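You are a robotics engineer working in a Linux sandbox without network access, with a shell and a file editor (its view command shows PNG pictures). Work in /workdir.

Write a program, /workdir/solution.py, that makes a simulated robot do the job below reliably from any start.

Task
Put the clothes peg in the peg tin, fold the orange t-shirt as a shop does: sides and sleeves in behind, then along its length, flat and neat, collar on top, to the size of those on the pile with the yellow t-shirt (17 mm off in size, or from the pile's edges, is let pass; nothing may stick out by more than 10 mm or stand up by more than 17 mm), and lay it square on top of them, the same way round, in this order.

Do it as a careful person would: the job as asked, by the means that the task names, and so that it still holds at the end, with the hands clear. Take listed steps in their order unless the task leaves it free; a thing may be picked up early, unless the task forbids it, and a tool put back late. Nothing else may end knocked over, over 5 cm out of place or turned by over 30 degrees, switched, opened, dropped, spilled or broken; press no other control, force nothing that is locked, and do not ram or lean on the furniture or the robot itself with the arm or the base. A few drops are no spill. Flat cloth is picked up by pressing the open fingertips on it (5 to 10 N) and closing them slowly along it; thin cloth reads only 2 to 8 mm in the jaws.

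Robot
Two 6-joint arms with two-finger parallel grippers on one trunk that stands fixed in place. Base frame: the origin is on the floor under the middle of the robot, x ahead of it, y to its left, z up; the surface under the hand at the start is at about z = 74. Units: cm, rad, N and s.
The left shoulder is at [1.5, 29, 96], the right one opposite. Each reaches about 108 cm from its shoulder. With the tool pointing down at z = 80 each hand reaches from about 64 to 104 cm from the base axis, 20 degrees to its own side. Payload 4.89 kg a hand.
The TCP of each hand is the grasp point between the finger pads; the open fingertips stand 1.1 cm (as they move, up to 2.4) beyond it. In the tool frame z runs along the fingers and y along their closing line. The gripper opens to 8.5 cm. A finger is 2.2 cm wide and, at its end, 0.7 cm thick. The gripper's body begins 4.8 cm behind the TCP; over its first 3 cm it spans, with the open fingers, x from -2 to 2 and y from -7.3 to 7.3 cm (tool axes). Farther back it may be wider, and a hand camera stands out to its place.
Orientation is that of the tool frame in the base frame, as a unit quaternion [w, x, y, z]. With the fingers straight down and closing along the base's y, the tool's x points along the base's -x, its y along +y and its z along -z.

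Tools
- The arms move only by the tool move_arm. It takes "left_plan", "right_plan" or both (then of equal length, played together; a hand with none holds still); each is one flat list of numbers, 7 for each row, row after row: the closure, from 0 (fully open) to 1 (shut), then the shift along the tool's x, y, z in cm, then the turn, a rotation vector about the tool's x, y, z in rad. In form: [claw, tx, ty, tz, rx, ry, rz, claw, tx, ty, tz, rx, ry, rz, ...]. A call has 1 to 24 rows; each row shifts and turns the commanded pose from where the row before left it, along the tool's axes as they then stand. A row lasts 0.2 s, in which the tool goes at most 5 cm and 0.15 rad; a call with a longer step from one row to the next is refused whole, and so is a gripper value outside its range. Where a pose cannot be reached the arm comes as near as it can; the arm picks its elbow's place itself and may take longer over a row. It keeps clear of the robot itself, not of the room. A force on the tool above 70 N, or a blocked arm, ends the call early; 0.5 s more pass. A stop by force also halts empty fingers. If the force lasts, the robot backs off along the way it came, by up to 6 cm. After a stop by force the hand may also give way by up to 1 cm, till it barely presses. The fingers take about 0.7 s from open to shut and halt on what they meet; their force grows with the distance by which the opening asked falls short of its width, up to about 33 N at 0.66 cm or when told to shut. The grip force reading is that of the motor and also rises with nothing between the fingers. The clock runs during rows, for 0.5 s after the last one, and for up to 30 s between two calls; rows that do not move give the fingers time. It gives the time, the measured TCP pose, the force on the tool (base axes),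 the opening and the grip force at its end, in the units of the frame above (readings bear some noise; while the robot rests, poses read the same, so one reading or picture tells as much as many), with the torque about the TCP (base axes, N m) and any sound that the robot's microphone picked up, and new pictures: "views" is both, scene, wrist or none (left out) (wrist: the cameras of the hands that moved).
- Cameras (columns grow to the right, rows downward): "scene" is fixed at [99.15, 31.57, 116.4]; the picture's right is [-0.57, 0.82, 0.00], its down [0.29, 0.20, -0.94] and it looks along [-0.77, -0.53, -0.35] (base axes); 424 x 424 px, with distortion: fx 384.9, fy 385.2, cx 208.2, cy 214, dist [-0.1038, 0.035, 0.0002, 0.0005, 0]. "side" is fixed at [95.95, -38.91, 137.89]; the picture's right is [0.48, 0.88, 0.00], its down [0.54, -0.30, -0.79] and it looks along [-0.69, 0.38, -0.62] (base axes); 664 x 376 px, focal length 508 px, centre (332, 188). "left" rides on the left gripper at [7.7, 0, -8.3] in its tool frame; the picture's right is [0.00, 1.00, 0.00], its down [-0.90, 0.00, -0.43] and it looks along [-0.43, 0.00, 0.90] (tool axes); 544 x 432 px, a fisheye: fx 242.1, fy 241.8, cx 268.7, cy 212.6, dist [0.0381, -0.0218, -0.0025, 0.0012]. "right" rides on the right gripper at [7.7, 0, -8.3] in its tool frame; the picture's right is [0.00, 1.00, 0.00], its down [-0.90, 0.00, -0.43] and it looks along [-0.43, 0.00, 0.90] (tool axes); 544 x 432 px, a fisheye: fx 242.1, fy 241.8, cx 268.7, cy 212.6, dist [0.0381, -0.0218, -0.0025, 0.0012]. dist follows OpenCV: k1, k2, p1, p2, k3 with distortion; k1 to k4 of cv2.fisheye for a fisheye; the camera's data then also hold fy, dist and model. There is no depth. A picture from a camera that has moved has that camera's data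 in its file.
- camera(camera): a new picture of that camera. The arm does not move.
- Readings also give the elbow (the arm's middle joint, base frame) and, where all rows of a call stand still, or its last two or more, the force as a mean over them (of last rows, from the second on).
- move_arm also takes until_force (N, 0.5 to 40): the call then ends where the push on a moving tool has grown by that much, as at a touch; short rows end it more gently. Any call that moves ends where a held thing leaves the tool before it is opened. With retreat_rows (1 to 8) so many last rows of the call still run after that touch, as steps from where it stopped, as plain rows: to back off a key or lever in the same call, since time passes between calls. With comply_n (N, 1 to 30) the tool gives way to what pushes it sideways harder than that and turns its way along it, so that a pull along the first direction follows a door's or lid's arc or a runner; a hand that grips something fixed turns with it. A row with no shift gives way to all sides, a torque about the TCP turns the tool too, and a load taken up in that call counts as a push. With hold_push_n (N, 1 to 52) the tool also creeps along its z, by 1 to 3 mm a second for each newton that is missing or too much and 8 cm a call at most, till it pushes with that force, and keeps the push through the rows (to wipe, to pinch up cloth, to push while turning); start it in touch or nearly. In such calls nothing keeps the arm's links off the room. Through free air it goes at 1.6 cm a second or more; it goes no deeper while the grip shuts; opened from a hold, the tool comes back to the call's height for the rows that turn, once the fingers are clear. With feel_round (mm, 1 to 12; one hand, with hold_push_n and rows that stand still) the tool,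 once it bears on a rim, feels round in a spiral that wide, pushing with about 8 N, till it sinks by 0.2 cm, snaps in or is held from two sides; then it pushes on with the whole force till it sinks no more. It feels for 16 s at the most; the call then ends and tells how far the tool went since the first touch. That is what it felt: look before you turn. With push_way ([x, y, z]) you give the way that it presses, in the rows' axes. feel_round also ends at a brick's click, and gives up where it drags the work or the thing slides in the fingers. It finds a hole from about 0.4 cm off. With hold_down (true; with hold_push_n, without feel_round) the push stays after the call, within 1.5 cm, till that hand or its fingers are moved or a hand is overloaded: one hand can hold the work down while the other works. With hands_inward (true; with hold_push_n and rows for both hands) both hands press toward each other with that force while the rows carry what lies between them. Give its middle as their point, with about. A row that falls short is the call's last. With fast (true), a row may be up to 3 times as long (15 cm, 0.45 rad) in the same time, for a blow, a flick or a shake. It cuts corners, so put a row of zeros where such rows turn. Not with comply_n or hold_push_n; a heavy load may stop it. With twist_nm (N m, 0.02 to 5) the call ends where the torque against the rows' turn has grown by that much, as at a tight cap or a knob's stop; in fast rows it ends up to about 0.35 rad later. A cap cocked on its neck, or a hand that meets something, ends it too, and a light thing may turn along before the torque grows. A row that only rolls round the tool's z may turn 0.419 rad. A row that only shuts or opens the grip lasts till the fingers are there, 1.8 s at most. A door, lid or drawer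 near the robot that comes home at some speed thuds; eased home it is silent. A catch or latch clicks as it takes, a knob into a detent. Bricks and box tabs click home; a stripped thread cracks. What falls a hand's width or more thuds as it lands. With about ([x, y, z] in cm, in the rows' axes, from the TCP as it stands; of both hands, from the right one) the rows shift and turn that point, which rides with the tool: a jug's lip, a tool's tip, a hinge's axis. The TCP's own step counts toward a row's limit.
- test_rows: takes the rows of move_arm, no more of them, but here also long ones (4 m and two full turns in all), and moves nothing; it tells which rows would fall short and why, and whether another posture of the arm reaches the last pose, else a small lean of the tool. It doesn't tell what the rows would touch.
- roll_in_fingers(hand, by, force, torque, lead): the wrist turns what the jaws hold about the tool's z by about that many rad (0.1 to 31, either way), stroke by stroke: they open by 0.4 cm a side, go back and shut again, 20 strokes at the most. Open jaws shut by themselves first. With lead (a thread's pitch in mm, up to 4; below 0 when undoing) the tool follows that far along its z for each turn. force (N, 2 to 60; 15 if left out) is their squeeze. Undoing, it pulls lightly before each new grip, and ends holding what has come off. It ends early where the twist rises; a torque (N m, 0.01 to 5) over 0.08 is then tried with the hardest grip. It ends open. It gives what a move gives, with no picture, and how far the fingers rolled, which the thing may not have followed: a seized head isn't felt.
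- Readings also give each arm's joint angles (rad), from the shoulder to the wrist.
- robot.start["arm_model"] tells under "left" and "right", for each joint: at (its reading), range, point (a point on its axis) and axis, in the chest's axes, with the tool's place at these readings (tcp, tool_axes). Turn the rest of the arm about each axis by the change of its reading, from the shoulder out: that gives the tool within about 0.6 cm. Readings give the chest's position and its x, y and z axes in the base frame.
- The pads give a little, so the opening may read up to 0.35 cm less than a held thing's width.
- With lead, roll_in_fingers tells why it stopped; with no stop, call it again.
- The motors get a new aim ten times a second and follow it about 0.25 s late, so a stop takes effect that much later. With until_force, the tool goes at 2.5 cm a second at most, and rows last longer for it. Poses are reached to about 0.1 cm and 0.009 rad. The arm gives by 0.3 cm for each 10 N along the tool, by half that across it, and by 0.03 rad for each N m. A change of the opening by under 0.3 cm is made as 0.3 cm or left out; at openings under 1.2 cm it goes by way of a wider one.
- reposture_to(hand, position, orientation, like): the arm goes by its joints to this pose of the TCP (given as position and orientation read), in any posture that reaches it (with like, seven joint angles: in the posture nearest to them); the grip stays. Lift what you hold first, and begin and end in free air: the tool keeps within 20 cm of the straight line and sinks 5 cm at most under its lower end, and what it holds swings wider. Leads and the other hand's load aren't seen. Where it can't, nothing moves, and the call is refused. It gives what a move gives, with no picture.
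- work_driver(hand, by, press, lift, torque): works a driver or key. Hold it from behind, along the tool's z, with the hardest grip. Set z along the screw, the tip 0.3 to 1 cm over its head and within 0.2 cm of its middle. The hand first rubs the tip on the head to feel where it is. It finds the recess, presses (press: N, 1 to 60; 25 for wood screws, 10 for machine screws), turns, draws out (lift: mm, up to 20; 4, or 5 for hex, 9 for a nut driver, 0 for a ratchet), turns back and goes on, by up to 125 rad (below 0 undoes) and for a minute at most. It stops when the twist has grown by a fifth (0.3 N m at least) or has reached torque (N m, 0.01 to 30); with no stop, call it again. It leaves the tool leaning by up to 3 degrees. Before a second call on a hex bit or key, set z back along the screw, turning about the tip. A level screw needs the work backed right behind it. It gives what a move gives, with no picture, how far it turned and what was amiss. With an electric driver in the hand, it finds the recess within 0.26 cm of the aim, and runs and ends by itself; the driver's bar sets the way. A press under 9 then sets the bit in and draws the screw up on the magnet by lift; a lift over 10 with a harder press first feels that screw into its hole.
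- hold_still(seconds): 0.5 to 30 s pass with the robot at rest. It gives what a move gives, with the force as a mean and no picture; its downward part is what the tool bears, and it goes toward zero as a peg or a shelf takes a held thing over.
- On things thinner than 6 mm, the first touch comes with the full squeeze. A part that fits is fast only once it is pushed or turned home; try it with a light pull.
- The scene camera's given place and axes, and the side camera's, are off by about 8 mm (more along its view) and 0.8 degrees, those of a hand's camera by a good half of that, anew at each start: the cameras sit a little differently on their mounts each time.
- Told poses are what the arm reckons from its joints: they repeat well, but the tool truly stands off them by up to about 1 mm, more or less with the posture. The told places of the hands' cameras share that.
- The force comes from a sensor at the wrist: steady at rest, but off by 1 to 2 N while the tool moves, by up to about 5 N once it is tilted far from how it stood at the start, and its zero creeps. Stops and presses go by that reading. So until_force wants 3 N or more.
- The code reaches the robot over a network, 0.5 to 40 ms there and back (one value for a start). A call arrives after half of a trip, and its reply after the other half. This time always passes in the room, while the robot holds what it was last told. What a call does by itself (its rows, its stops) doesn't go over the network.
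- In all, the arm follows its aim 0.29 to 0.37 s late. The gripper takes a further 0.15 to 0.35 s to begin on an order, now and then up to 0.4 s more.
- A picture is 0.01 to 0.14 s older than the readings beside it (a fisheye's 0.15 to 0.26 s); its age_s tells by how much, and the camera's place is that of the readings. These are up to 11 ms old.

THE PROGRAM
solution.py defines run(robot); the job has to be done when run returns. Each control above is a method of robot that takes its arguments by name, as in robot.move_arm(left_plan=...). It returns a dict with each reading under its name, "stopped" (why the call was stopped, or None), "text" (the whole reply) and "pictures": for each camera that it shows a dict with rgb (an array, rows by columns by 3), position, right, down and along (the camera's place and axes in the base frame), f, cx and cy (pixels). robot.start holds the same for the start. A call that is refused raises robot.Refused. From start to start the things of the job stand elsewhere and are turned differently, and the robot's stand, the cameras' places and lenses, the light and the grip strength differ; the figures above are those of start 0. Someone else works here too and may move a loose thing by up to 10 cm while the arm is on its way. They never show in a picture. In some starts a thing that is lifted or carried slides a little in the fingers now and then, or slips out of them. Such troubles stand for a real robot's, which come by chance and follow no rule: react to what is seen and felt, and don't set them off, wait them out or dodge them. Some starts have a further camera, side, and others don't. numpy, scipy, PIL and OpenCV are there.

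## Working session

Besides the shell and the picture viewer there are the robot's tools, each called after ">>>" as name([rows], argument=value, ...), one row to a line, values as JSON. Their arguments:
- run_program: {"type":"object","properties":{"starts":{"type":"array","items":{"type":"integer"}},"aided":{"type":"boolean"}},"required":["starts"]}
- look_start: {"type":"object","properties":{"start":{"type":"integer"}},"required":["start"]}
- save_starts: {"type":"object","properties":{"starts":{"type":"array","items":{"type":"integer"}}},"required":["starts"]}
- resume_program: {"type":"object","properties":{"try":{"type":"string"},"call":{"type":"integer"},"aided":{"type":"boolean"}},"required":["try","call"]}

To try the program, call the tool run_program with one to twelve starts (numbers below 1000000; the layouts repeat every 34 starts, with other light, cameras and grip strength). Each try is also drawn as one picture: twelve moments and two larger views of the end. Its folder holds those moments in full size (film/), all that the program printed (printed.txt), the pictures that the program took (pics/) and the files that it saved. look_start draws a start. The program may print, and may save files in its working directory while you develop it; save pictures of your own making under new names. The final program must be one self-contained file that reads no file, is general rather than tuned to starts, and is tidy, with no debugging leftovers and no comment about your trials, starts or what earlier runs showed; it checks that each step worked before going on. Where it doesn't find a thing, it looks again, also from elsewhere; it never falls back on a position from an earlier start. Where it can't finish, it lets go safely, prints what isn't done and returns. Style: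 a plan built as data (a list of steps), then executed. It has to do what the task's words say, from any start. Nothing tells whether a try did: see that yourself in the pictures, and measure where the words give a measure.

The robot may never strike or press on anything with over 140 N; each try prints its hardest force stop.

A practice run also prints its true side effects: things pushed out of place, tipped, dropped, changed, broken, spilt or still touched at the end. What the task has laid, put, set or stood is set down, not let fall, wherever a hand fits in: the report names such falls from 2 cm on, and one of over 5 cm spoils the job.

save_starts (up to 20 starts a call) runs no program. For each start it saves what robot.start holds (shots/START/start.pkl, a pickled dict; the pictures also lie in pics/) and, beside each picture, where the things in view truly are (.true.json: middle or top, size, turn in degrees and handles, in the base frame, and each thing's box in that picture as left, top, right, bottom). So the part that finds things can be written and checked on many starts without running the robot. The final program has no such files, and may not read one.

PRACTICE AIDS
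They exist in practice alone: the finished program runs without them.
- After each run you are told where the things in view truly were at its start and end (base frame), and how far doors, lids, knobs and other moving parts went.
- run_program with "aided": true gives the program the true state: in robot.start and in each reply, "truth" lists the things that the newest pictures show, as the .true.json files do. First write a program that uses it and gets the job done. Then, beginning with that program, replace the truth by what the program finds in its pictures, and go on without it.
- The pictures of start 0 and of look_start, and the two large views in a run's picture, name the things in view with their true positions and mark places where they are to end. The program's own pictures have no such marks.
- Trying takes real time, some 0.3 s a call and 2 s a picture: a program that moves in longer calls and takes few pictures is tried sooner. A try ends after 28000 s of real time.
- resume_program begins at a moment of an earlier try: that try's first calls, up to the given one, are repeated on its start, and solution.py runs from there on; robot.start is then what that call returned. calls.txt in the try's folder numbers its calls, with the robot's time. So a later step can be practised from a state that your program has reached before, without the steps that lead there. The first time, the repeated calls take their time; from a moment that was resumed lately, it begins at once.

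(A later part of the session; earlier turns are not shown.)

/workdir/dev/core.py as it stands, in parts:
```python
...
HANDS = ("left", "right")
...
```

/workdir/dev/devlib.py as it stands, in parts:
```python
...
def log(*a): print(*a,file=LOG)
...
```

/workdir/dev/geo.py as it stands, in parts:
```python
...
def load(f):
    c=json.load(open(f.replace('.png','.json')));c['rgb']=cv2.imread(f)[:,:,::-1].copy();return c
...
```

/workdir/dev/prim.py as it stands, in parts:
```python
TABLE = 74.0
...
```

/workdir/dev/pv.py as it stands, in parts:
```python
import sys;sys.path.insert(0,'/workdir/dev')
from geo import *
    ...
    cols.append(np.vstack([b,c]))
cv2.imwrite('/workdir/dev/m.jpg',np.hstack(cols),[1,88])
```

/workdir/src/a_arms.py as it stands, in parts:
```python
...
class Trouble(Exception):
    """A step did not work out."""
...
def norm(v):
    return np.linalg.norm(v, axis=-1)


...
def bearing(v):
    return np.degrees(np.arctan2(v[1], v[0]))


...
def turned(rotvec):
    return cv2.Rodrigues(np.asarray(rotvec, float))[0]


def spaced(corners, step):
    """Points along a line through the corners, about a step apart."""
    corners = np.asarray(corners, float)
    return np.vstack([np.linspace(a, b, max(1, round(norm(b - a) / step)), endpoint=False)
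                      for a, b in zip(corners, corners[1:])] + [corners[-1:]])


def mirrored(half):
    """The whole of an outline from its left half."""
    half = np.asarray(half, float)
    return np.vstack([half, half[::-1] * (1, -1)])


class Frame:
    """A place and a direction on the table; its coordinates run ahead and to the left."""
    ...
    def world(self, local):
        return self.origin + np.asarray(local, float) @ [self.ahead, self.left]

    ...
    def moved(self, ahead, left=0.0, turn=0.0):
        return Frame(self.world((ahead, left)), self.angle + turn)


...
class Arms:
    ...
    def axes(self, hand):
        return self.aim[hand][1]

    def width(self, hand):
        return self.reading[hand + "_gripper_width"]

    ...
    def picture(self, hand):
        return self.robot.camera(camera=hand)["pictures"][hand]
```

```bash
cd /workdir; rm src/camera.py; cat > src/b_pictures.py <<'E'


# ---------------------------------------------------------------- pictures

class Grid:
    """A square patch of the table as an image: rows run along x, columns along y."""

    def __init__(self, centre, radius, per_cm):
        self.origin = np.asarray(centre, float)[:2] - radius
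        self.per_cm = per_cm
        self.size = int(2 * radius * per_cm) + 1
        self.places = self.xy(np.moveaxis(np.indices((self.size, self.size)), 0, -1))

    def xy(self, cells):
        return self.origin + np.asarray(cells, float) / self.per_cm

    def sample(self, image, xy, outside=0.0):
        cells = (np.reshape(xy, (-1, 2)) - self.origin).T * self.per_cm
        return ndimage.map_coordinates(image, cells, output=float, order=1, cval=outside).reshape(np.shape(xy)[:-1])

    def morphed(self, mask, operation, cm):
        side = 2 * int(round(cm * self.per_cm)) + 1
        return cv2.morphologyEx(mask.astype(np.uint8), operation, cv2.getStructuringElement(cv2.MORPH_ELLIPSE, (side, side))) > 0

    def opened(self, mask, cm):
        return self.morphed(mask, cv2.MORPH_OPEN, cm)

    def grown(self, mask, cm):
        return self.morphed(mask, cv2.MORPH_DILATE, cm)

    def depth(self, mask):
        """The distance to the mask's outline, above zero inside it."""
        return (ndimage.distance_transform_edt(mask) - ndimage.distance_transform_edt(~mask) + 0.5 - mask) / self.per_cm

    def area(self, mask):
        return mask.sum() / self.per_cm ** 2

    def blobs(self, mask, least):
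        """The connected parts of at least so many square cm, with their holes filled."""
        labels, _ = ndimage.label(mask)
        sizes = np.bincount(labels.ravel())[1:]
        return [ndimage.binary_fill_holes(labels == i + 1) for i in np.flatnonzero(sizes >= least * self.per_cm ** 2)]

    def outline(self, mask):
        """The mask's outline, anticlockwise."""
        contours, _ = cv2.findContours(mask.astype(np.uint8), cv2.RETR_EXTERNAL, cv2.CHAIN_APPROX_NONE)
        return self.xy(max(contours, key=len)[:, 0, ::-1])


class View:
    """A picture of a hand camera, with the error of its mount (shift and turn, in its own axes) taken out."""

    def __init__(self, picture, mount, fingers_open=True):
        self.picture, self.fingers_open = picture, fingers_open
        told = np.array([picture["right"], picture["down"], picture["along"]], float).T
        self.position = np.array(picture["position"]) + told @ mount[:3]
        self.axes = told @ turned(mount[3:])

    def plan(self, grid, z):
        """The picture as seen from straight above on the level z, and where neither lens rim nor gripper hides it."""
        p, k = self.picture, self.picture["dist"]
        x, y, depth = np.moveaxis((np.insert(grid.places, 2, z, 2) - self.position) @ self.axes, -1, 0)
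        radius = np.hypot(x, y) + 1e-9
        angle = np.minimum(np.arctan2(radius, depth), 1.5)
        scale = angle * np.polyval([k[3], k[2], k[1], k[0], 1.0], angle ** 2) / radius
        right, down = np.float32(p["f"] * x * scale), np.float32(p["fy"] * y * scale)
        image = cv2.remap(p["rgb"], right + np.float32(p["cx"]), down + np.float32(p["cy"]), cv2.INTER_LINEAR)
        fingers = (down > 22) & (np.abs(right) > 62 * self.fingers_open) & (np.abs(right) < 130 + 0.9 * down)
        return image, (np.hypot(right, down) < 250) & (down > 2 - p["cy"]) & (down < 108) & ~fingers

    def onto(self, points, z):
        """Where the rays through points meet the level z."""
        rays = points - self.position
        return self.position[:2] + rays[..., :2] * (z - self.position[2]) / rays[..., 2:]


def grain_matches(grid, first, second):
    """Spots of the table's grain in two plans: where each shows them, and how sharply in each direction."""
    (a, a_valid), (b, b_valid) = first, second
    half, search = int(3.5 * grid.per_cm), int(2.2 * grid.per_cm)
    rim = half + search
    usable = ndimage.minimum_filter(a_valid & b_valid, 2 * half + 1)
    for r, c in itertools.product(range(rim, grid.size - rim, half), repeat=2):
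        if not usable[r, c]:
            continue
        score = cv2.matchTemplate(b[r - rim:r + rim + 1, c - rim:c + rim + 1],
                                  a[r - half:r + half + 1, c - half:c + half + 1], cv2.TM_CCOEFF_NORMED)
        i, j = np.unravel_index(score.argmax(), score.shape)
        if score[i, j] < 0.55 or min(i, j) == 0 or max(i, j) == 2 * search:
            continue
        s = score[i - 1:i + 2, j - 1:j + 2].astype(float)
        twist = (s[0, 2] + s[2, 0] - s[0, 0] - s[2, 2]) / 4
        bend = np.array([[2 * s[1, 1] - s[0, 1] - s[2, 1], twist], [twist, 2 * s[1, 1] - s[1, 0] - s[1, 2]]])
        if np.linalg.eigvalsh(bend)[0] > 0.002:
            fine = np.linalg.solve(bend, [s[2, 1] - s[0, 1], s[1, 2] - s[1, 0]]) / 2
            yield grid.xy((r, c)), grid.xy(fine + (r + i - search, c + j - search)), np.linalg.cholesky(bend).T


def calibrated_mounts(pictures, centre):
    """The errors of both hand cameras' mounts that make their (hand, picture) of the table agree."""
    grid = Grid(centre, 38, 4)
    views, plans = [View(picture, np.zeros(6)) for _, picture in pictures], []
    for view in views:
        image, valid = view.plan(grid, TABLE)
        grey = np.log(image.astype(np.float32).mean(2) + 8)
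        detail = cv2.GaussianBlur(grey, (0, 0), 0.8) - cv2.GaussianBlur(grey, (0, 0), 4)
        steep = norm(grid.places - view.position[:2]) < 1.1 * (view.position[2] - TABLE)
        plans.append((np.clip(detail, -0.05, 0.05), valid & steep))
    pairs = []
    for pair in itertools.combinations(range(len(views)), 2):
        found = [np.array(part) for part in zip(*grain_matches(grid, plans[pair[0]], plans[pair[1]]))]
        if found:
            rays = [(np.insert(xy, 2, TABLE, 1) - views[k].position) @ views[k].axes for k, xy in zip(pair, found)]
            pairs.append((pair, rays, found[2]))

    def misfit(values):
        mounts = dict(zip(HANDS, values.reshape(2, 6)))
        trial = [View(picture, mounts[hand]) for hand, picture in pictures]
        parts = [0.02 * values / np.tile([0.5, 0.5, 0.5, 0.01, 0.01, 0.01], 2)]
        for pair, rays, weight in pairs:
            a, b = (trial[k].onto(trial[k].position + ray @ trial[k].axes.T, TABLE) for k, ray in zip(pair, rays))
            parts.append(np.einsum("nij,nj->ni", weight, a - b).ravel())
        return np.concatenate(parts)

    values = np.zeros(12)
    for scale in (0.2, 0.06, 0.02):
        values = optimize.least_squares(misfit, values, loss="cauchy", f_scale=scale, x_scale="jac", max_nfev=25).x
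    return dict(zip(HANDS, values.reshape(2, 6)))


def tints(image):
    """Redness, yellowness and brightness, on a logarithmic scale."""
    red, green, blue = np.moveaxis(np.log(cv2.GaussianBlur(image.astype(np.float32), (0, 0), 0.7) + 6), -1, 0)
    return np.stack([red - green, green - blue, green], -1)


class Colours:
    """How the colours of a view's plan differ from those of the bare table, whose front edge is given."""

    def __init__(self, view, edge, grid, z):
        wide = Grid(view.position, 32, 1)
        image, valid = view.plan(wide, TABLE)
        tint = tints(image)[valid & (edge.local(wide.places)[..., 0] > 1)]
        wood = tint[(np.abs(tint[:, :2] - (0.13, 0.33)) < (0.23, 0.33)).all(1) & (tint[:, 2] > 3.8)]
        image, self.valid = view.plan(grid, z)
        reference = np.median(wood, 0) if len(wood) > 50 else (0.15, 0.3, 5.0)
        self.red, self.yellow, self.light = np.moveaxis(tints(image) - reference, -1, 0)
        self.orange = np.minimum(self.red - 0.5 * self.yellow, self.red + 0.05)
        self.on_table = edge.local(grid.places)[..., 0] > 0.3
        self.view, self.grid, self.z = view, grid, z

    def cloth(self):
        """All that is orange; a rim counts from half of the strength nearby, since glare pales the cloth."""
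        nearby = ndimage.maximum_filter(self.orange, int(2.4 * self.grid.per_cm))
        mask = self.valid & (self.orange > np.where(self.on_table, np.clip(0.45 * nearby, 0.075, 0.17), 0.2))
        return self.grid.opened(mask, 0.2)

    def yellow_cloth(self):
        return self.valid & (self.yellow > 0.38) & (self.orange < -0.1)

    def green(self):
        return self.valid & (self.red < -0.33) & (self.yellow > -0.45) & (self.yellow > 0.6 * self.red)

    def blue(self):
        return self.valid & (self.red < -0.25) & (self.yellow < -0.3)

    def bare(self):
        return (self.red > -0.22) & (self.yellow < 0.42) & (self.light > -1.35) & (self.orange < 0.17)
E
cat > src/c_finding.py <<'E'


# ---------------------------------------------------------------- finding things

# The flat shirt: ahead from the middle of its neck toward the hem, and to the left.
SHIRT_LENGTH, BODY_HALF = 42.6, 16.0
NECK_POINT, SHOULDER_POINT, CUFF_TOP, CUFF_BOTTOM, ARMPIT = np.array(
    [(-1.6, 5.5), (2.7, 13.5), (8.5, 23.0), (16.3, 20.0), (15.8, 15.7)])
SHIRT_OUTLINE = mirrored([(0, 0), NECK_POINT, SHOULDER_POINT, CUFF_TOP, CUFF_BOTTOM, ARMPIT, (SHIRT_LENGTH, BODY_HALF)])
# A folded shirt: ahead from its middle toward the collar, and to the left, in halves of its length and width.
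FOLDED_OUTLINE = mirrored([(0.88, 0), (0.91, 0.35), (1.0, 0.57), (0.87, 0.68), (0.8, 1.0), (-0.9, 0.95), (-0.98, 0.85), (-1.0, 0)])

Pile = namedtuple("Pile", "frame length width top")


class Shape:
    """The orange shirt's silhouette on the table."""

    def __init__(self, grid, mask, face_up=False):
        self.grid, self.mask, self.face_up = grid, mask, face_up
        self.depths = grid.depth(mask)
        self.outline = grid.outline(mask)
        self.centre = grid.places[mask].mean(0)
        self.area = grid.area(mask)

    def depth(self, xy):
        return self.grid.sample(self.depths, xy, -10.0)

    def edge(self, start, direction):
        """The last of the cloth along a ray."""
        points = start + np.arange(0, 30, 0.1)[:, None] * direction
        inside = np.flatnonzero(self.depth(points) > 0)
        if not len(inside):
            raise Trouble("the shirt does not lie where it should")
        return points[inside[-1]]

    def fitted(self, frame, model):
        """The frame, moved so that points given in it lie on the outline, and how far inside each then is."""
        def misfit(change):
            return self.depth(frame.moved(*change).world(model))

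        change = np.zeros(3)
        for scale in (2.0, 0.4):
            change = optimize.least_squares(misfit, change, loss="cauchy", f_scale=scale, x_scale=(1, 1, 3)).x
        return frame.moved(*change), misfit(change)


def find_shirt(colours, near):
    """The orange thing nearest to a place, or None."""
    grid = colours.grid
    blobs = [blob for blob in grid.blobs(colours.cloth(), 70) if np.percentile(colours.orange[blob], 80) > 0.15]
    if not blobs:
        return None
    mask = min(blobs, key=lambda blob: np.percentile(norm(grid.places[blob] - near), 20))
    return Shape(grid, mask, grid.area(mask & colours.blue()) > 2.5)


def find_edge(views, shirt):
    """The table's front edge: a frame on it whose ahead points into the table."""
    grid = Grid(shirt - (18, 0), 36, 4)
    steps = []
    for view in views:
        image, valid = view.plan(grid, TABLE)
        step = ndimage.gaussian_filter(tints(image) * (3, 2, 1), (1.2, 2, 0), order=(1, 0, 0))
        steps.append(np.where(ndimage.minimum_filter(valid, 7), np.minimum(norm(step), 0.06), np.nan))
    agreed = np.ma.median(np.ma.masked_invalid(steps), 0).filled(0)
    line = spaced([(0, -30), (0, 30)], 0.5)
    frames = [Frame(shirt, angle).moved(-back) for angle in np.arange(-12, 12.1, 1) for back in np.arange(5, 50, 0.25)]
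    return max(frames, key=lambda frame: np.percentile(grid.sample(agreed, frame.world(line)), 40))


def find_tin(colours):
    """The middle of the green tin, or None."""
    for blob in colours.grid.blobs(colours.green(), 25):
        middle, sides, _ = cv2.minAreaRect(np.float32(colours.grid.places[blob]))
        if 8.5 < min(sides) and max(sides) < 18:
            return np.array(middle)
    return None


def find_peg(plans):
    """A frame on the peg, ahead along it, or None: a short bar that all plans show yellower than the table round it."""
    grid = plans[0].grid
    layers = []
    for colours in plans:
        other = grid.grown(grid.opened(colours.cloth() | colours.yellow_cloth(), 1.3), 0.5)
        usable = colours.valid & colours.on_table & ~other
        layers.append(np.where(usable, np.clip(colours.yellow, 0, 0.35) * (np.abs(colours.orange) < 0.16), np.nan))
    tan = np.ma.masked_invalid(layers).mean(0).filled(0).astype(np.float32)
    patch = Grid((0, 0), 6, grid.per_cm)
    best, peg = 0.075, None
    for angle in range(-90, 90, 5):
        along, aside = np.moveaxis(np.abs(Frame((0, 0), angle).local(patch.places)), -1, 0)
        bar = (along < 3.8) & (aside < 0.9)
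        ring = (along < 5.2) & (aside < 2.4) & ~bar
        score = cv2.filter2D(tan, -1, np.float32(bar / bar.sum() - 1.3 * ring / ring.sum()))
        if score.max() > best:
            best, peg = score.max(), Frame(grid.places[np.unravel_index(score.argmax(), score.shape)], angle)
    return peg


def find_pile(plans, known=None):
    """The yellow shirt on its pile, ahead toward its collar, or None; a known pile gives its size and height."""
    sights, guess = [], None
    for colours in plans:
        grid = colours.grid
        mask = max(grid.blobs(colours.yellow_cloth(), 40), key=np.sum, default=None)
        if mask is None:
            continue
        hidden = grid.grown(~colours.valid | grid.opened(colours.cloth(), 1.8), 0.8)
        outline = grid.outline(mask)[::3]
        sights.append((colours.view, np.insert(outline[grid.sample(hidden, outline, 1) < 0.5], 2, colours.z, 1)))
        if guess is None or grid.area(mask) > guess[0]:
            guess = grid.area(mask), grid.places[mask].mean(0)
    if sum(len(points) for _, points in sights) < 40:
        return None
    model = Grid((0, 0), 20, 10)
    usual = np.array([21.9, 18.0, TABLE + 4.2] if known is None else known[1:])
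    inside = np.zeros((model.size, model.size), np.uint8)
    cv2.fillPoly(inside, [np.int32(np.round((FOLDED_OUTLINE * usual[:2] / 2 - model.origin) * model.per_cm))[:, ::-1]], 1)
    depths = model.depth(inside > 0)

    def misfit(values):
        points = np.vstack([view.onto(seen, values[5] - 0.8) for view, seen in sights])
        local = Frame(values[:2], values[2]).local(points) * usual[:2] / values[3:5]
        return np.append(model.sample(depths, local, -8.0), (values[3:] - usual) * (0.3 if known is None else 30))

    starts = [(*guess[1], angle) for angle in range(0, 360, 45)]
    if known is not None:
        starts = [(*known.frame.origin, known.frame.angle), (*guess[1], known.frame.angle)]
    fit = min((optimize.least_squares(misfit, (*start, *usual), loss="soft_l1", f_scale=0.2, x_scale=(1, 1, 5, 1, 1, 1))
               for start in starts), key=lambda fit: fit.cost)
    if np.median(np.abs(fit.fun)) > 0.4:
        return None
    return Pile(Frame(fit.x[:2], fit.x[2]), *fit.x[3:])


def find_hem(shape):
    """A frame on the middle of the hem, ahead out of the shirt, or None: a straight end between two square corners."""
    model = spaced([(-10, BODY_HALF), (0, BODY_HALF), (0, -BODY_HALF), (-10, -BODY_HALF)], 1.0)
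    corners = cv2.approxPolyDP(np.float32(shape.outline), 1.2, True)[:, 0]
    best, hem = 0.66, None
    for a, b in zip(corners, np.roll(corners, -1, 0)):
        if norm(b - a) > 12:
            side = Frame((a + b) / 2, bearing(b - a) - 90)
            spare = abs(BODY_HALF - norm(b - a) / 2)
            for shift in (0, spare, -spare):
                frame, misfit = shape.fitted(side.moved(0, shift), model)
                score = np.mean(np.abs(misfit) < 1.0)
                ends = shape.depth(frame.world([(-3, BODY_HALF), (-3, -BODY_HALF)]))
                if score > best and np.abs(ends).max() < 2.5:
                    best, hem = score, frame
    return hem


def find_flat_shirt(shape):
    """The frame of the shirt if it lies open from hem to neck, else None."""
    hem = find_hem(shape)
    if hem is None:
        return None
    body = spaced([(22, BODY_HALF), (SHIRT_LENGTH, BODY_HALF), (SHIRT_LENGTH, -BODY_HALF), (22, -BODY_HALF)], 2.0)
    neck = spaced(mirrored([(0, 0), NECK_POINT, (NECK_POINT + SHOULDER_POINT) / 2])[[2, 1, 0, 4, 3]], 0.7)
    frame, misfit = shape.fitted(hem.moved(-SHIRT_LENGTH), np.vstack([body, neck]))
    if np.percentile(np.abs(misfit), 85) > 1.0 or shape.depth(frame.world(spaced([(5, 11), (5, -11)], 2))).min() < 0:
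        return None
    return frame


def straightened(shape, frame, stations):
    """The frame, moved onto the middle line of a folded shirt, whose sides are taken at stations along it."""
    for _ in range(2):
        middles = [np.mean([frame.local(shape.edge(frame.world((s, 0)), way * frame.left))[1] for way in (1, -1)])
                   for s in stations]
        slope, offset = np.polyfit(stations, middles, 1)
        frame = frame.moved(0, offset, np.degrees(np.arctan(slope)))
    return frame


def half_widths(shape, frame, stations):
    """How far the cloth reaches to the left and to the right at stations along a frame."""
    return np.array([[way * frame.local(shape.edge(frame.world((s, 0)), way * frame.left))[1] for way in (1, -1)]
                     for s in stations])
E
cat > dev/mounts.py <<'E'
import sys,time;sys.path.insert(0,'/workdir/dev')
from geo import *
for f in sorted(glob.glob('/workdir/src/*.py')): exec(compile(open(f).read(),f,'exec'))
np.set_printoptions(precision=2,suppress=True,linewidth=200)
def mont(out,c,f='/workdir/dev/m.jpg'):
    out=list(out)
    while len(out)%c: out.append(out[0]*0)
    cv2.imwrite(f,np.vstack([np.hstack(out[i:i+c]) for i in range(0,len(out),c)]),[1,88])
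def up(im): return np.ascontiguousarray(im[::-1,::-1,::-1])
def draw(im,G,pts,col=(0,0,255),closed=True):
    cv2.polylines(im,[np.int32((np.asarray(pts)-G.origin)*G.per_cm*8)[:,::-1].copy()],closed,col,1,cv2.LINE_AA,3)
def label(im,t):
    for i,l in enumerate(t.split('\n')):
        cv2.putText(im,l,(3,13+14*i),0,.42,(0,0,0),3);cv2.putText(im,l,(3,13+14*i),0,.42,(255,255,255),1)
    return im
def L(f): return pickle.load(open(f,'rb'))
E
python3 - <<'E'
exec(open('dev/mounts.py').read())
for s in (238,102,374,306):
    P,m=L(f'/tmp/cal{s}.pkl');V=[View(p,m[h]) for h,p in P];t=time.time()
    e=find_edge(V,np.array([54,-20.]));print(s,'edge',e.origin,e.angle,round(time.time()-t,1));t=time.time()
    G=Grid((62,-5),36,5)
    p=find_pile([Colours(v,e,G,77.4) for v in V[:6]]);print('  pile',p.frame.origin,round(p.frame.angle,1),np.array(p[1:]),round(time.time()-t,1));t=time.time()
    print('  tin',[find_tin(Colours(v,e,G,77)) for v in V[:5]])
    q=find_peg([Colours(v,e,G,75) for v in V]);print('  peg',q.origin,q.angle,round(time.time()-t,1))
    sh=find_shirt(Colours(V[1],e,G,74.3),np.array([54,-20]));o=sh.outline;print('  ccw',np.sum(o[:,0]*np.roll(o[:,1],-1)-o[:,1]*np.roll(o[:,0],-1))/2)
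out=[];e=Frame((37,-20),0)
for f in sorted(glob.glob('/tmp/v/*/p02*pkl'))[:6]+sorted(glob.glob('runs/007*/p*cufflay_r.pkl'))[:6]+sorted(glob.glob('/tmp/v/*/p03*pkl'))[:6]+sorted(glob.glob('runs/007*/p*hemlay_r.pkl')):
    v=View(L(f),np.zeros(6));G=Grid((60,-32),29,5);c=Colours(v,e,G,74.4);sh=find_shirt(c,np.array([60,-32]));im=v.plan(G,74.4)[0].copy();draw(im,G,sh.outline,(0,255,0))
    h=find_hem(sh);fl=find_flat_shirt(sh)
    if h: draw(im,G,h.world([(-10,16),(0,16),(0,-16),(-10,-16)]),(255,0,255),False)
    if fl: draw(im,G,fl.world(SHIRT_OUTLINE))
    out.append(up(im))
mont(out,6)
E
```

```text
238 edge [ 16.8  -18.05] -3.0 1.0
  pile [76.59  3.64] 25.3 [21.7  17.6  77.82] 0.5
  tin [array([45.8,  9.3]), array([45.9,  8.9]), array([45.6,  9.1]), None, array([45.5,  9.1])]
  peg [47.8 -8.4] -10.0 2.0
  ccw 302.73999999999995
102 edge [ 16.76 -19.35] -1.0 1.0
  pile [76.42  3.31] 25.2 [21.85 17.76 77.57] 0.5
  tin [array([45.8,  9.1]), array([45.9,  8.7]), array([45.7,  9.1]), None, array([47.15,  6.75])]
  peg [47.8 -8.6] -10.0 2.3
  ccw 298.1999999999996
374 edge [ 16.52 -18.69] -2.0 0.9
  pile [76.47  3.49] 25.3 [21.64 17.66 77.88] 0.5
  tin [array([45.9,  9.2]), array([45.8,  8.9]), array([45.8,  9.1]), None, array([47.45,  6.85])]
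  peg [47.8 -8.6] -10.0 2.0
  ccw 302.0399999999992
306 edge [ 16.77 -18.7 ] -2.0 1.0
  pile [76.46  3.68] 25.5 [21.46 17.6  77.97] 0.4
  tin [array([45.8,  9.3]), array([45.9,  8.9]), array([45.8,  9.1]), None, array([45.5,  9.1])]
  peg [47.8 -8.4] -15.0 2.1
  ccw 205.9000000000001
```

View /workdir/dev/m.jpg

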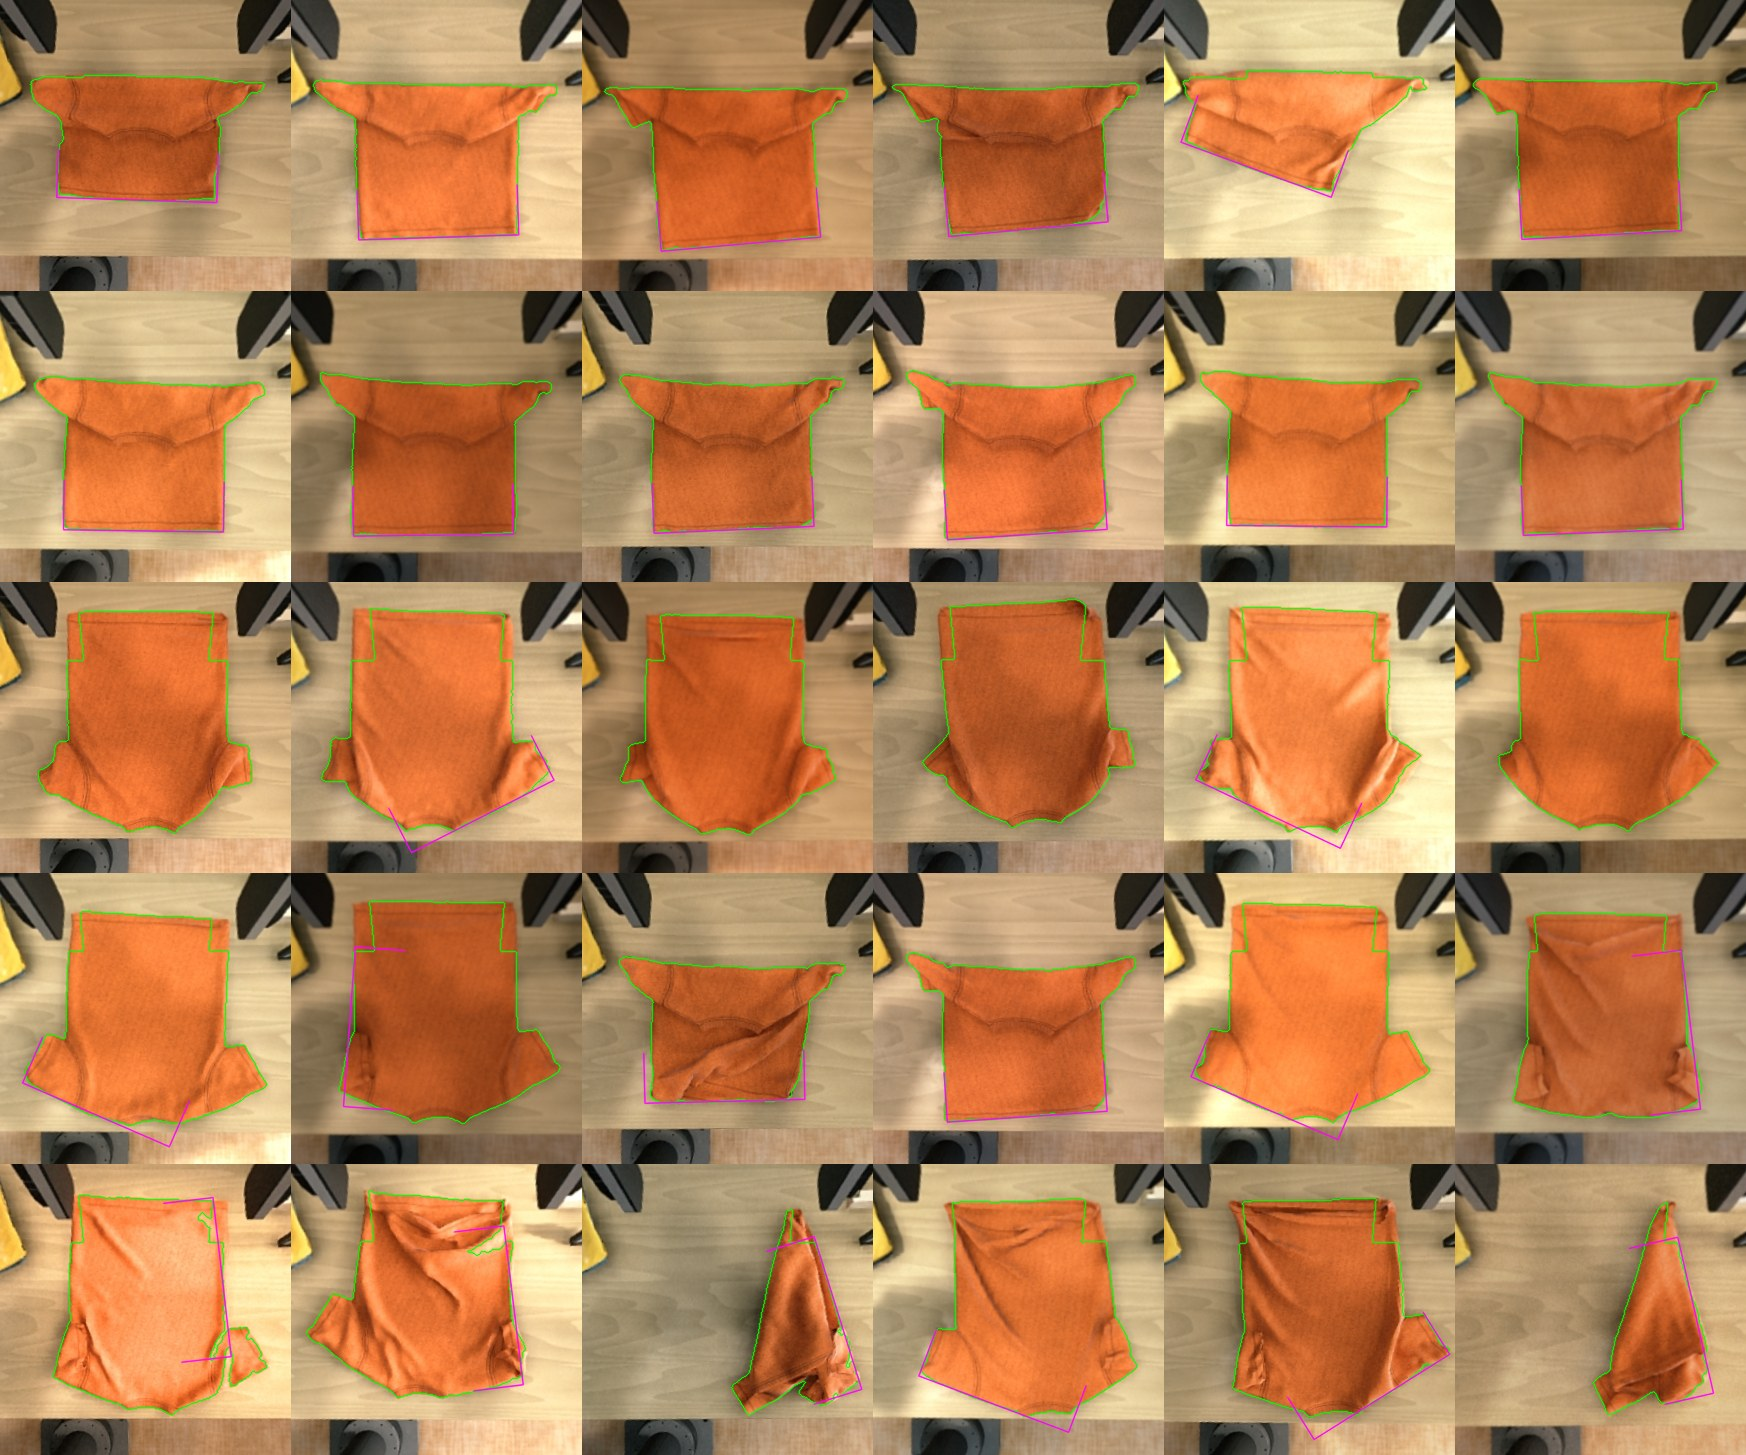

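```bash
cd /workdir; python3 - <<'E'
exec(open('dev/mounts.py').read())
acc=[]
for s in range(34):
    for h in HANDS:
        p=start(s)['pictures'][h];M=np.float32([[1,0,272-p['cx']],[0,1,216-p['cy']]])
        acc.append(cv2.warpAffine((p['rgb'].max(2)<55).astype('f'),M,(544,432)))
a=np.mean(acc,0);im=cv2.applyColorMap((a*255).astype('u1'),cv2.COLORMAP_TURBO);im=cv2.resize(im,None,fx=2,fy=2)
for d in range(-200,220,20): cv2.line(im,(0,2*(216+d)),(1088,2*(216+d)),(255,255,255) if d==0 else (90,90,90));cv2.putText(im,str(d),(0,2*(216+d)),0,.4,(255,255,255))
for d in range(-260,280,20): cv2.line(im,(2*(272+d),0),(2*(272+d),864),(255,255,255) if d==0 else (90,90,90));cv2.putText(im,str(d),(2*(272+d),10),0,.35,(255,255,255))
cv2.imwrite('dev/m.jpg',im)
print([ (round(start(s)['pictures']['left']['f']),round(start(s)['pictures']['left']['cx']),round(start(s)['pictures']['left']['cy'])) for s in range(12)])
E
```

```text
[(242, 269, 213), (242, 269, 213), (242, 269, 213), (242, 269, 213), (242, 269, 213), (242, 269, 213), (242, 269, 213), (242, 269, 213), (242, 269, 213), (242, 269, 213), (242, 269, 213), (242, 269, 213)]
```

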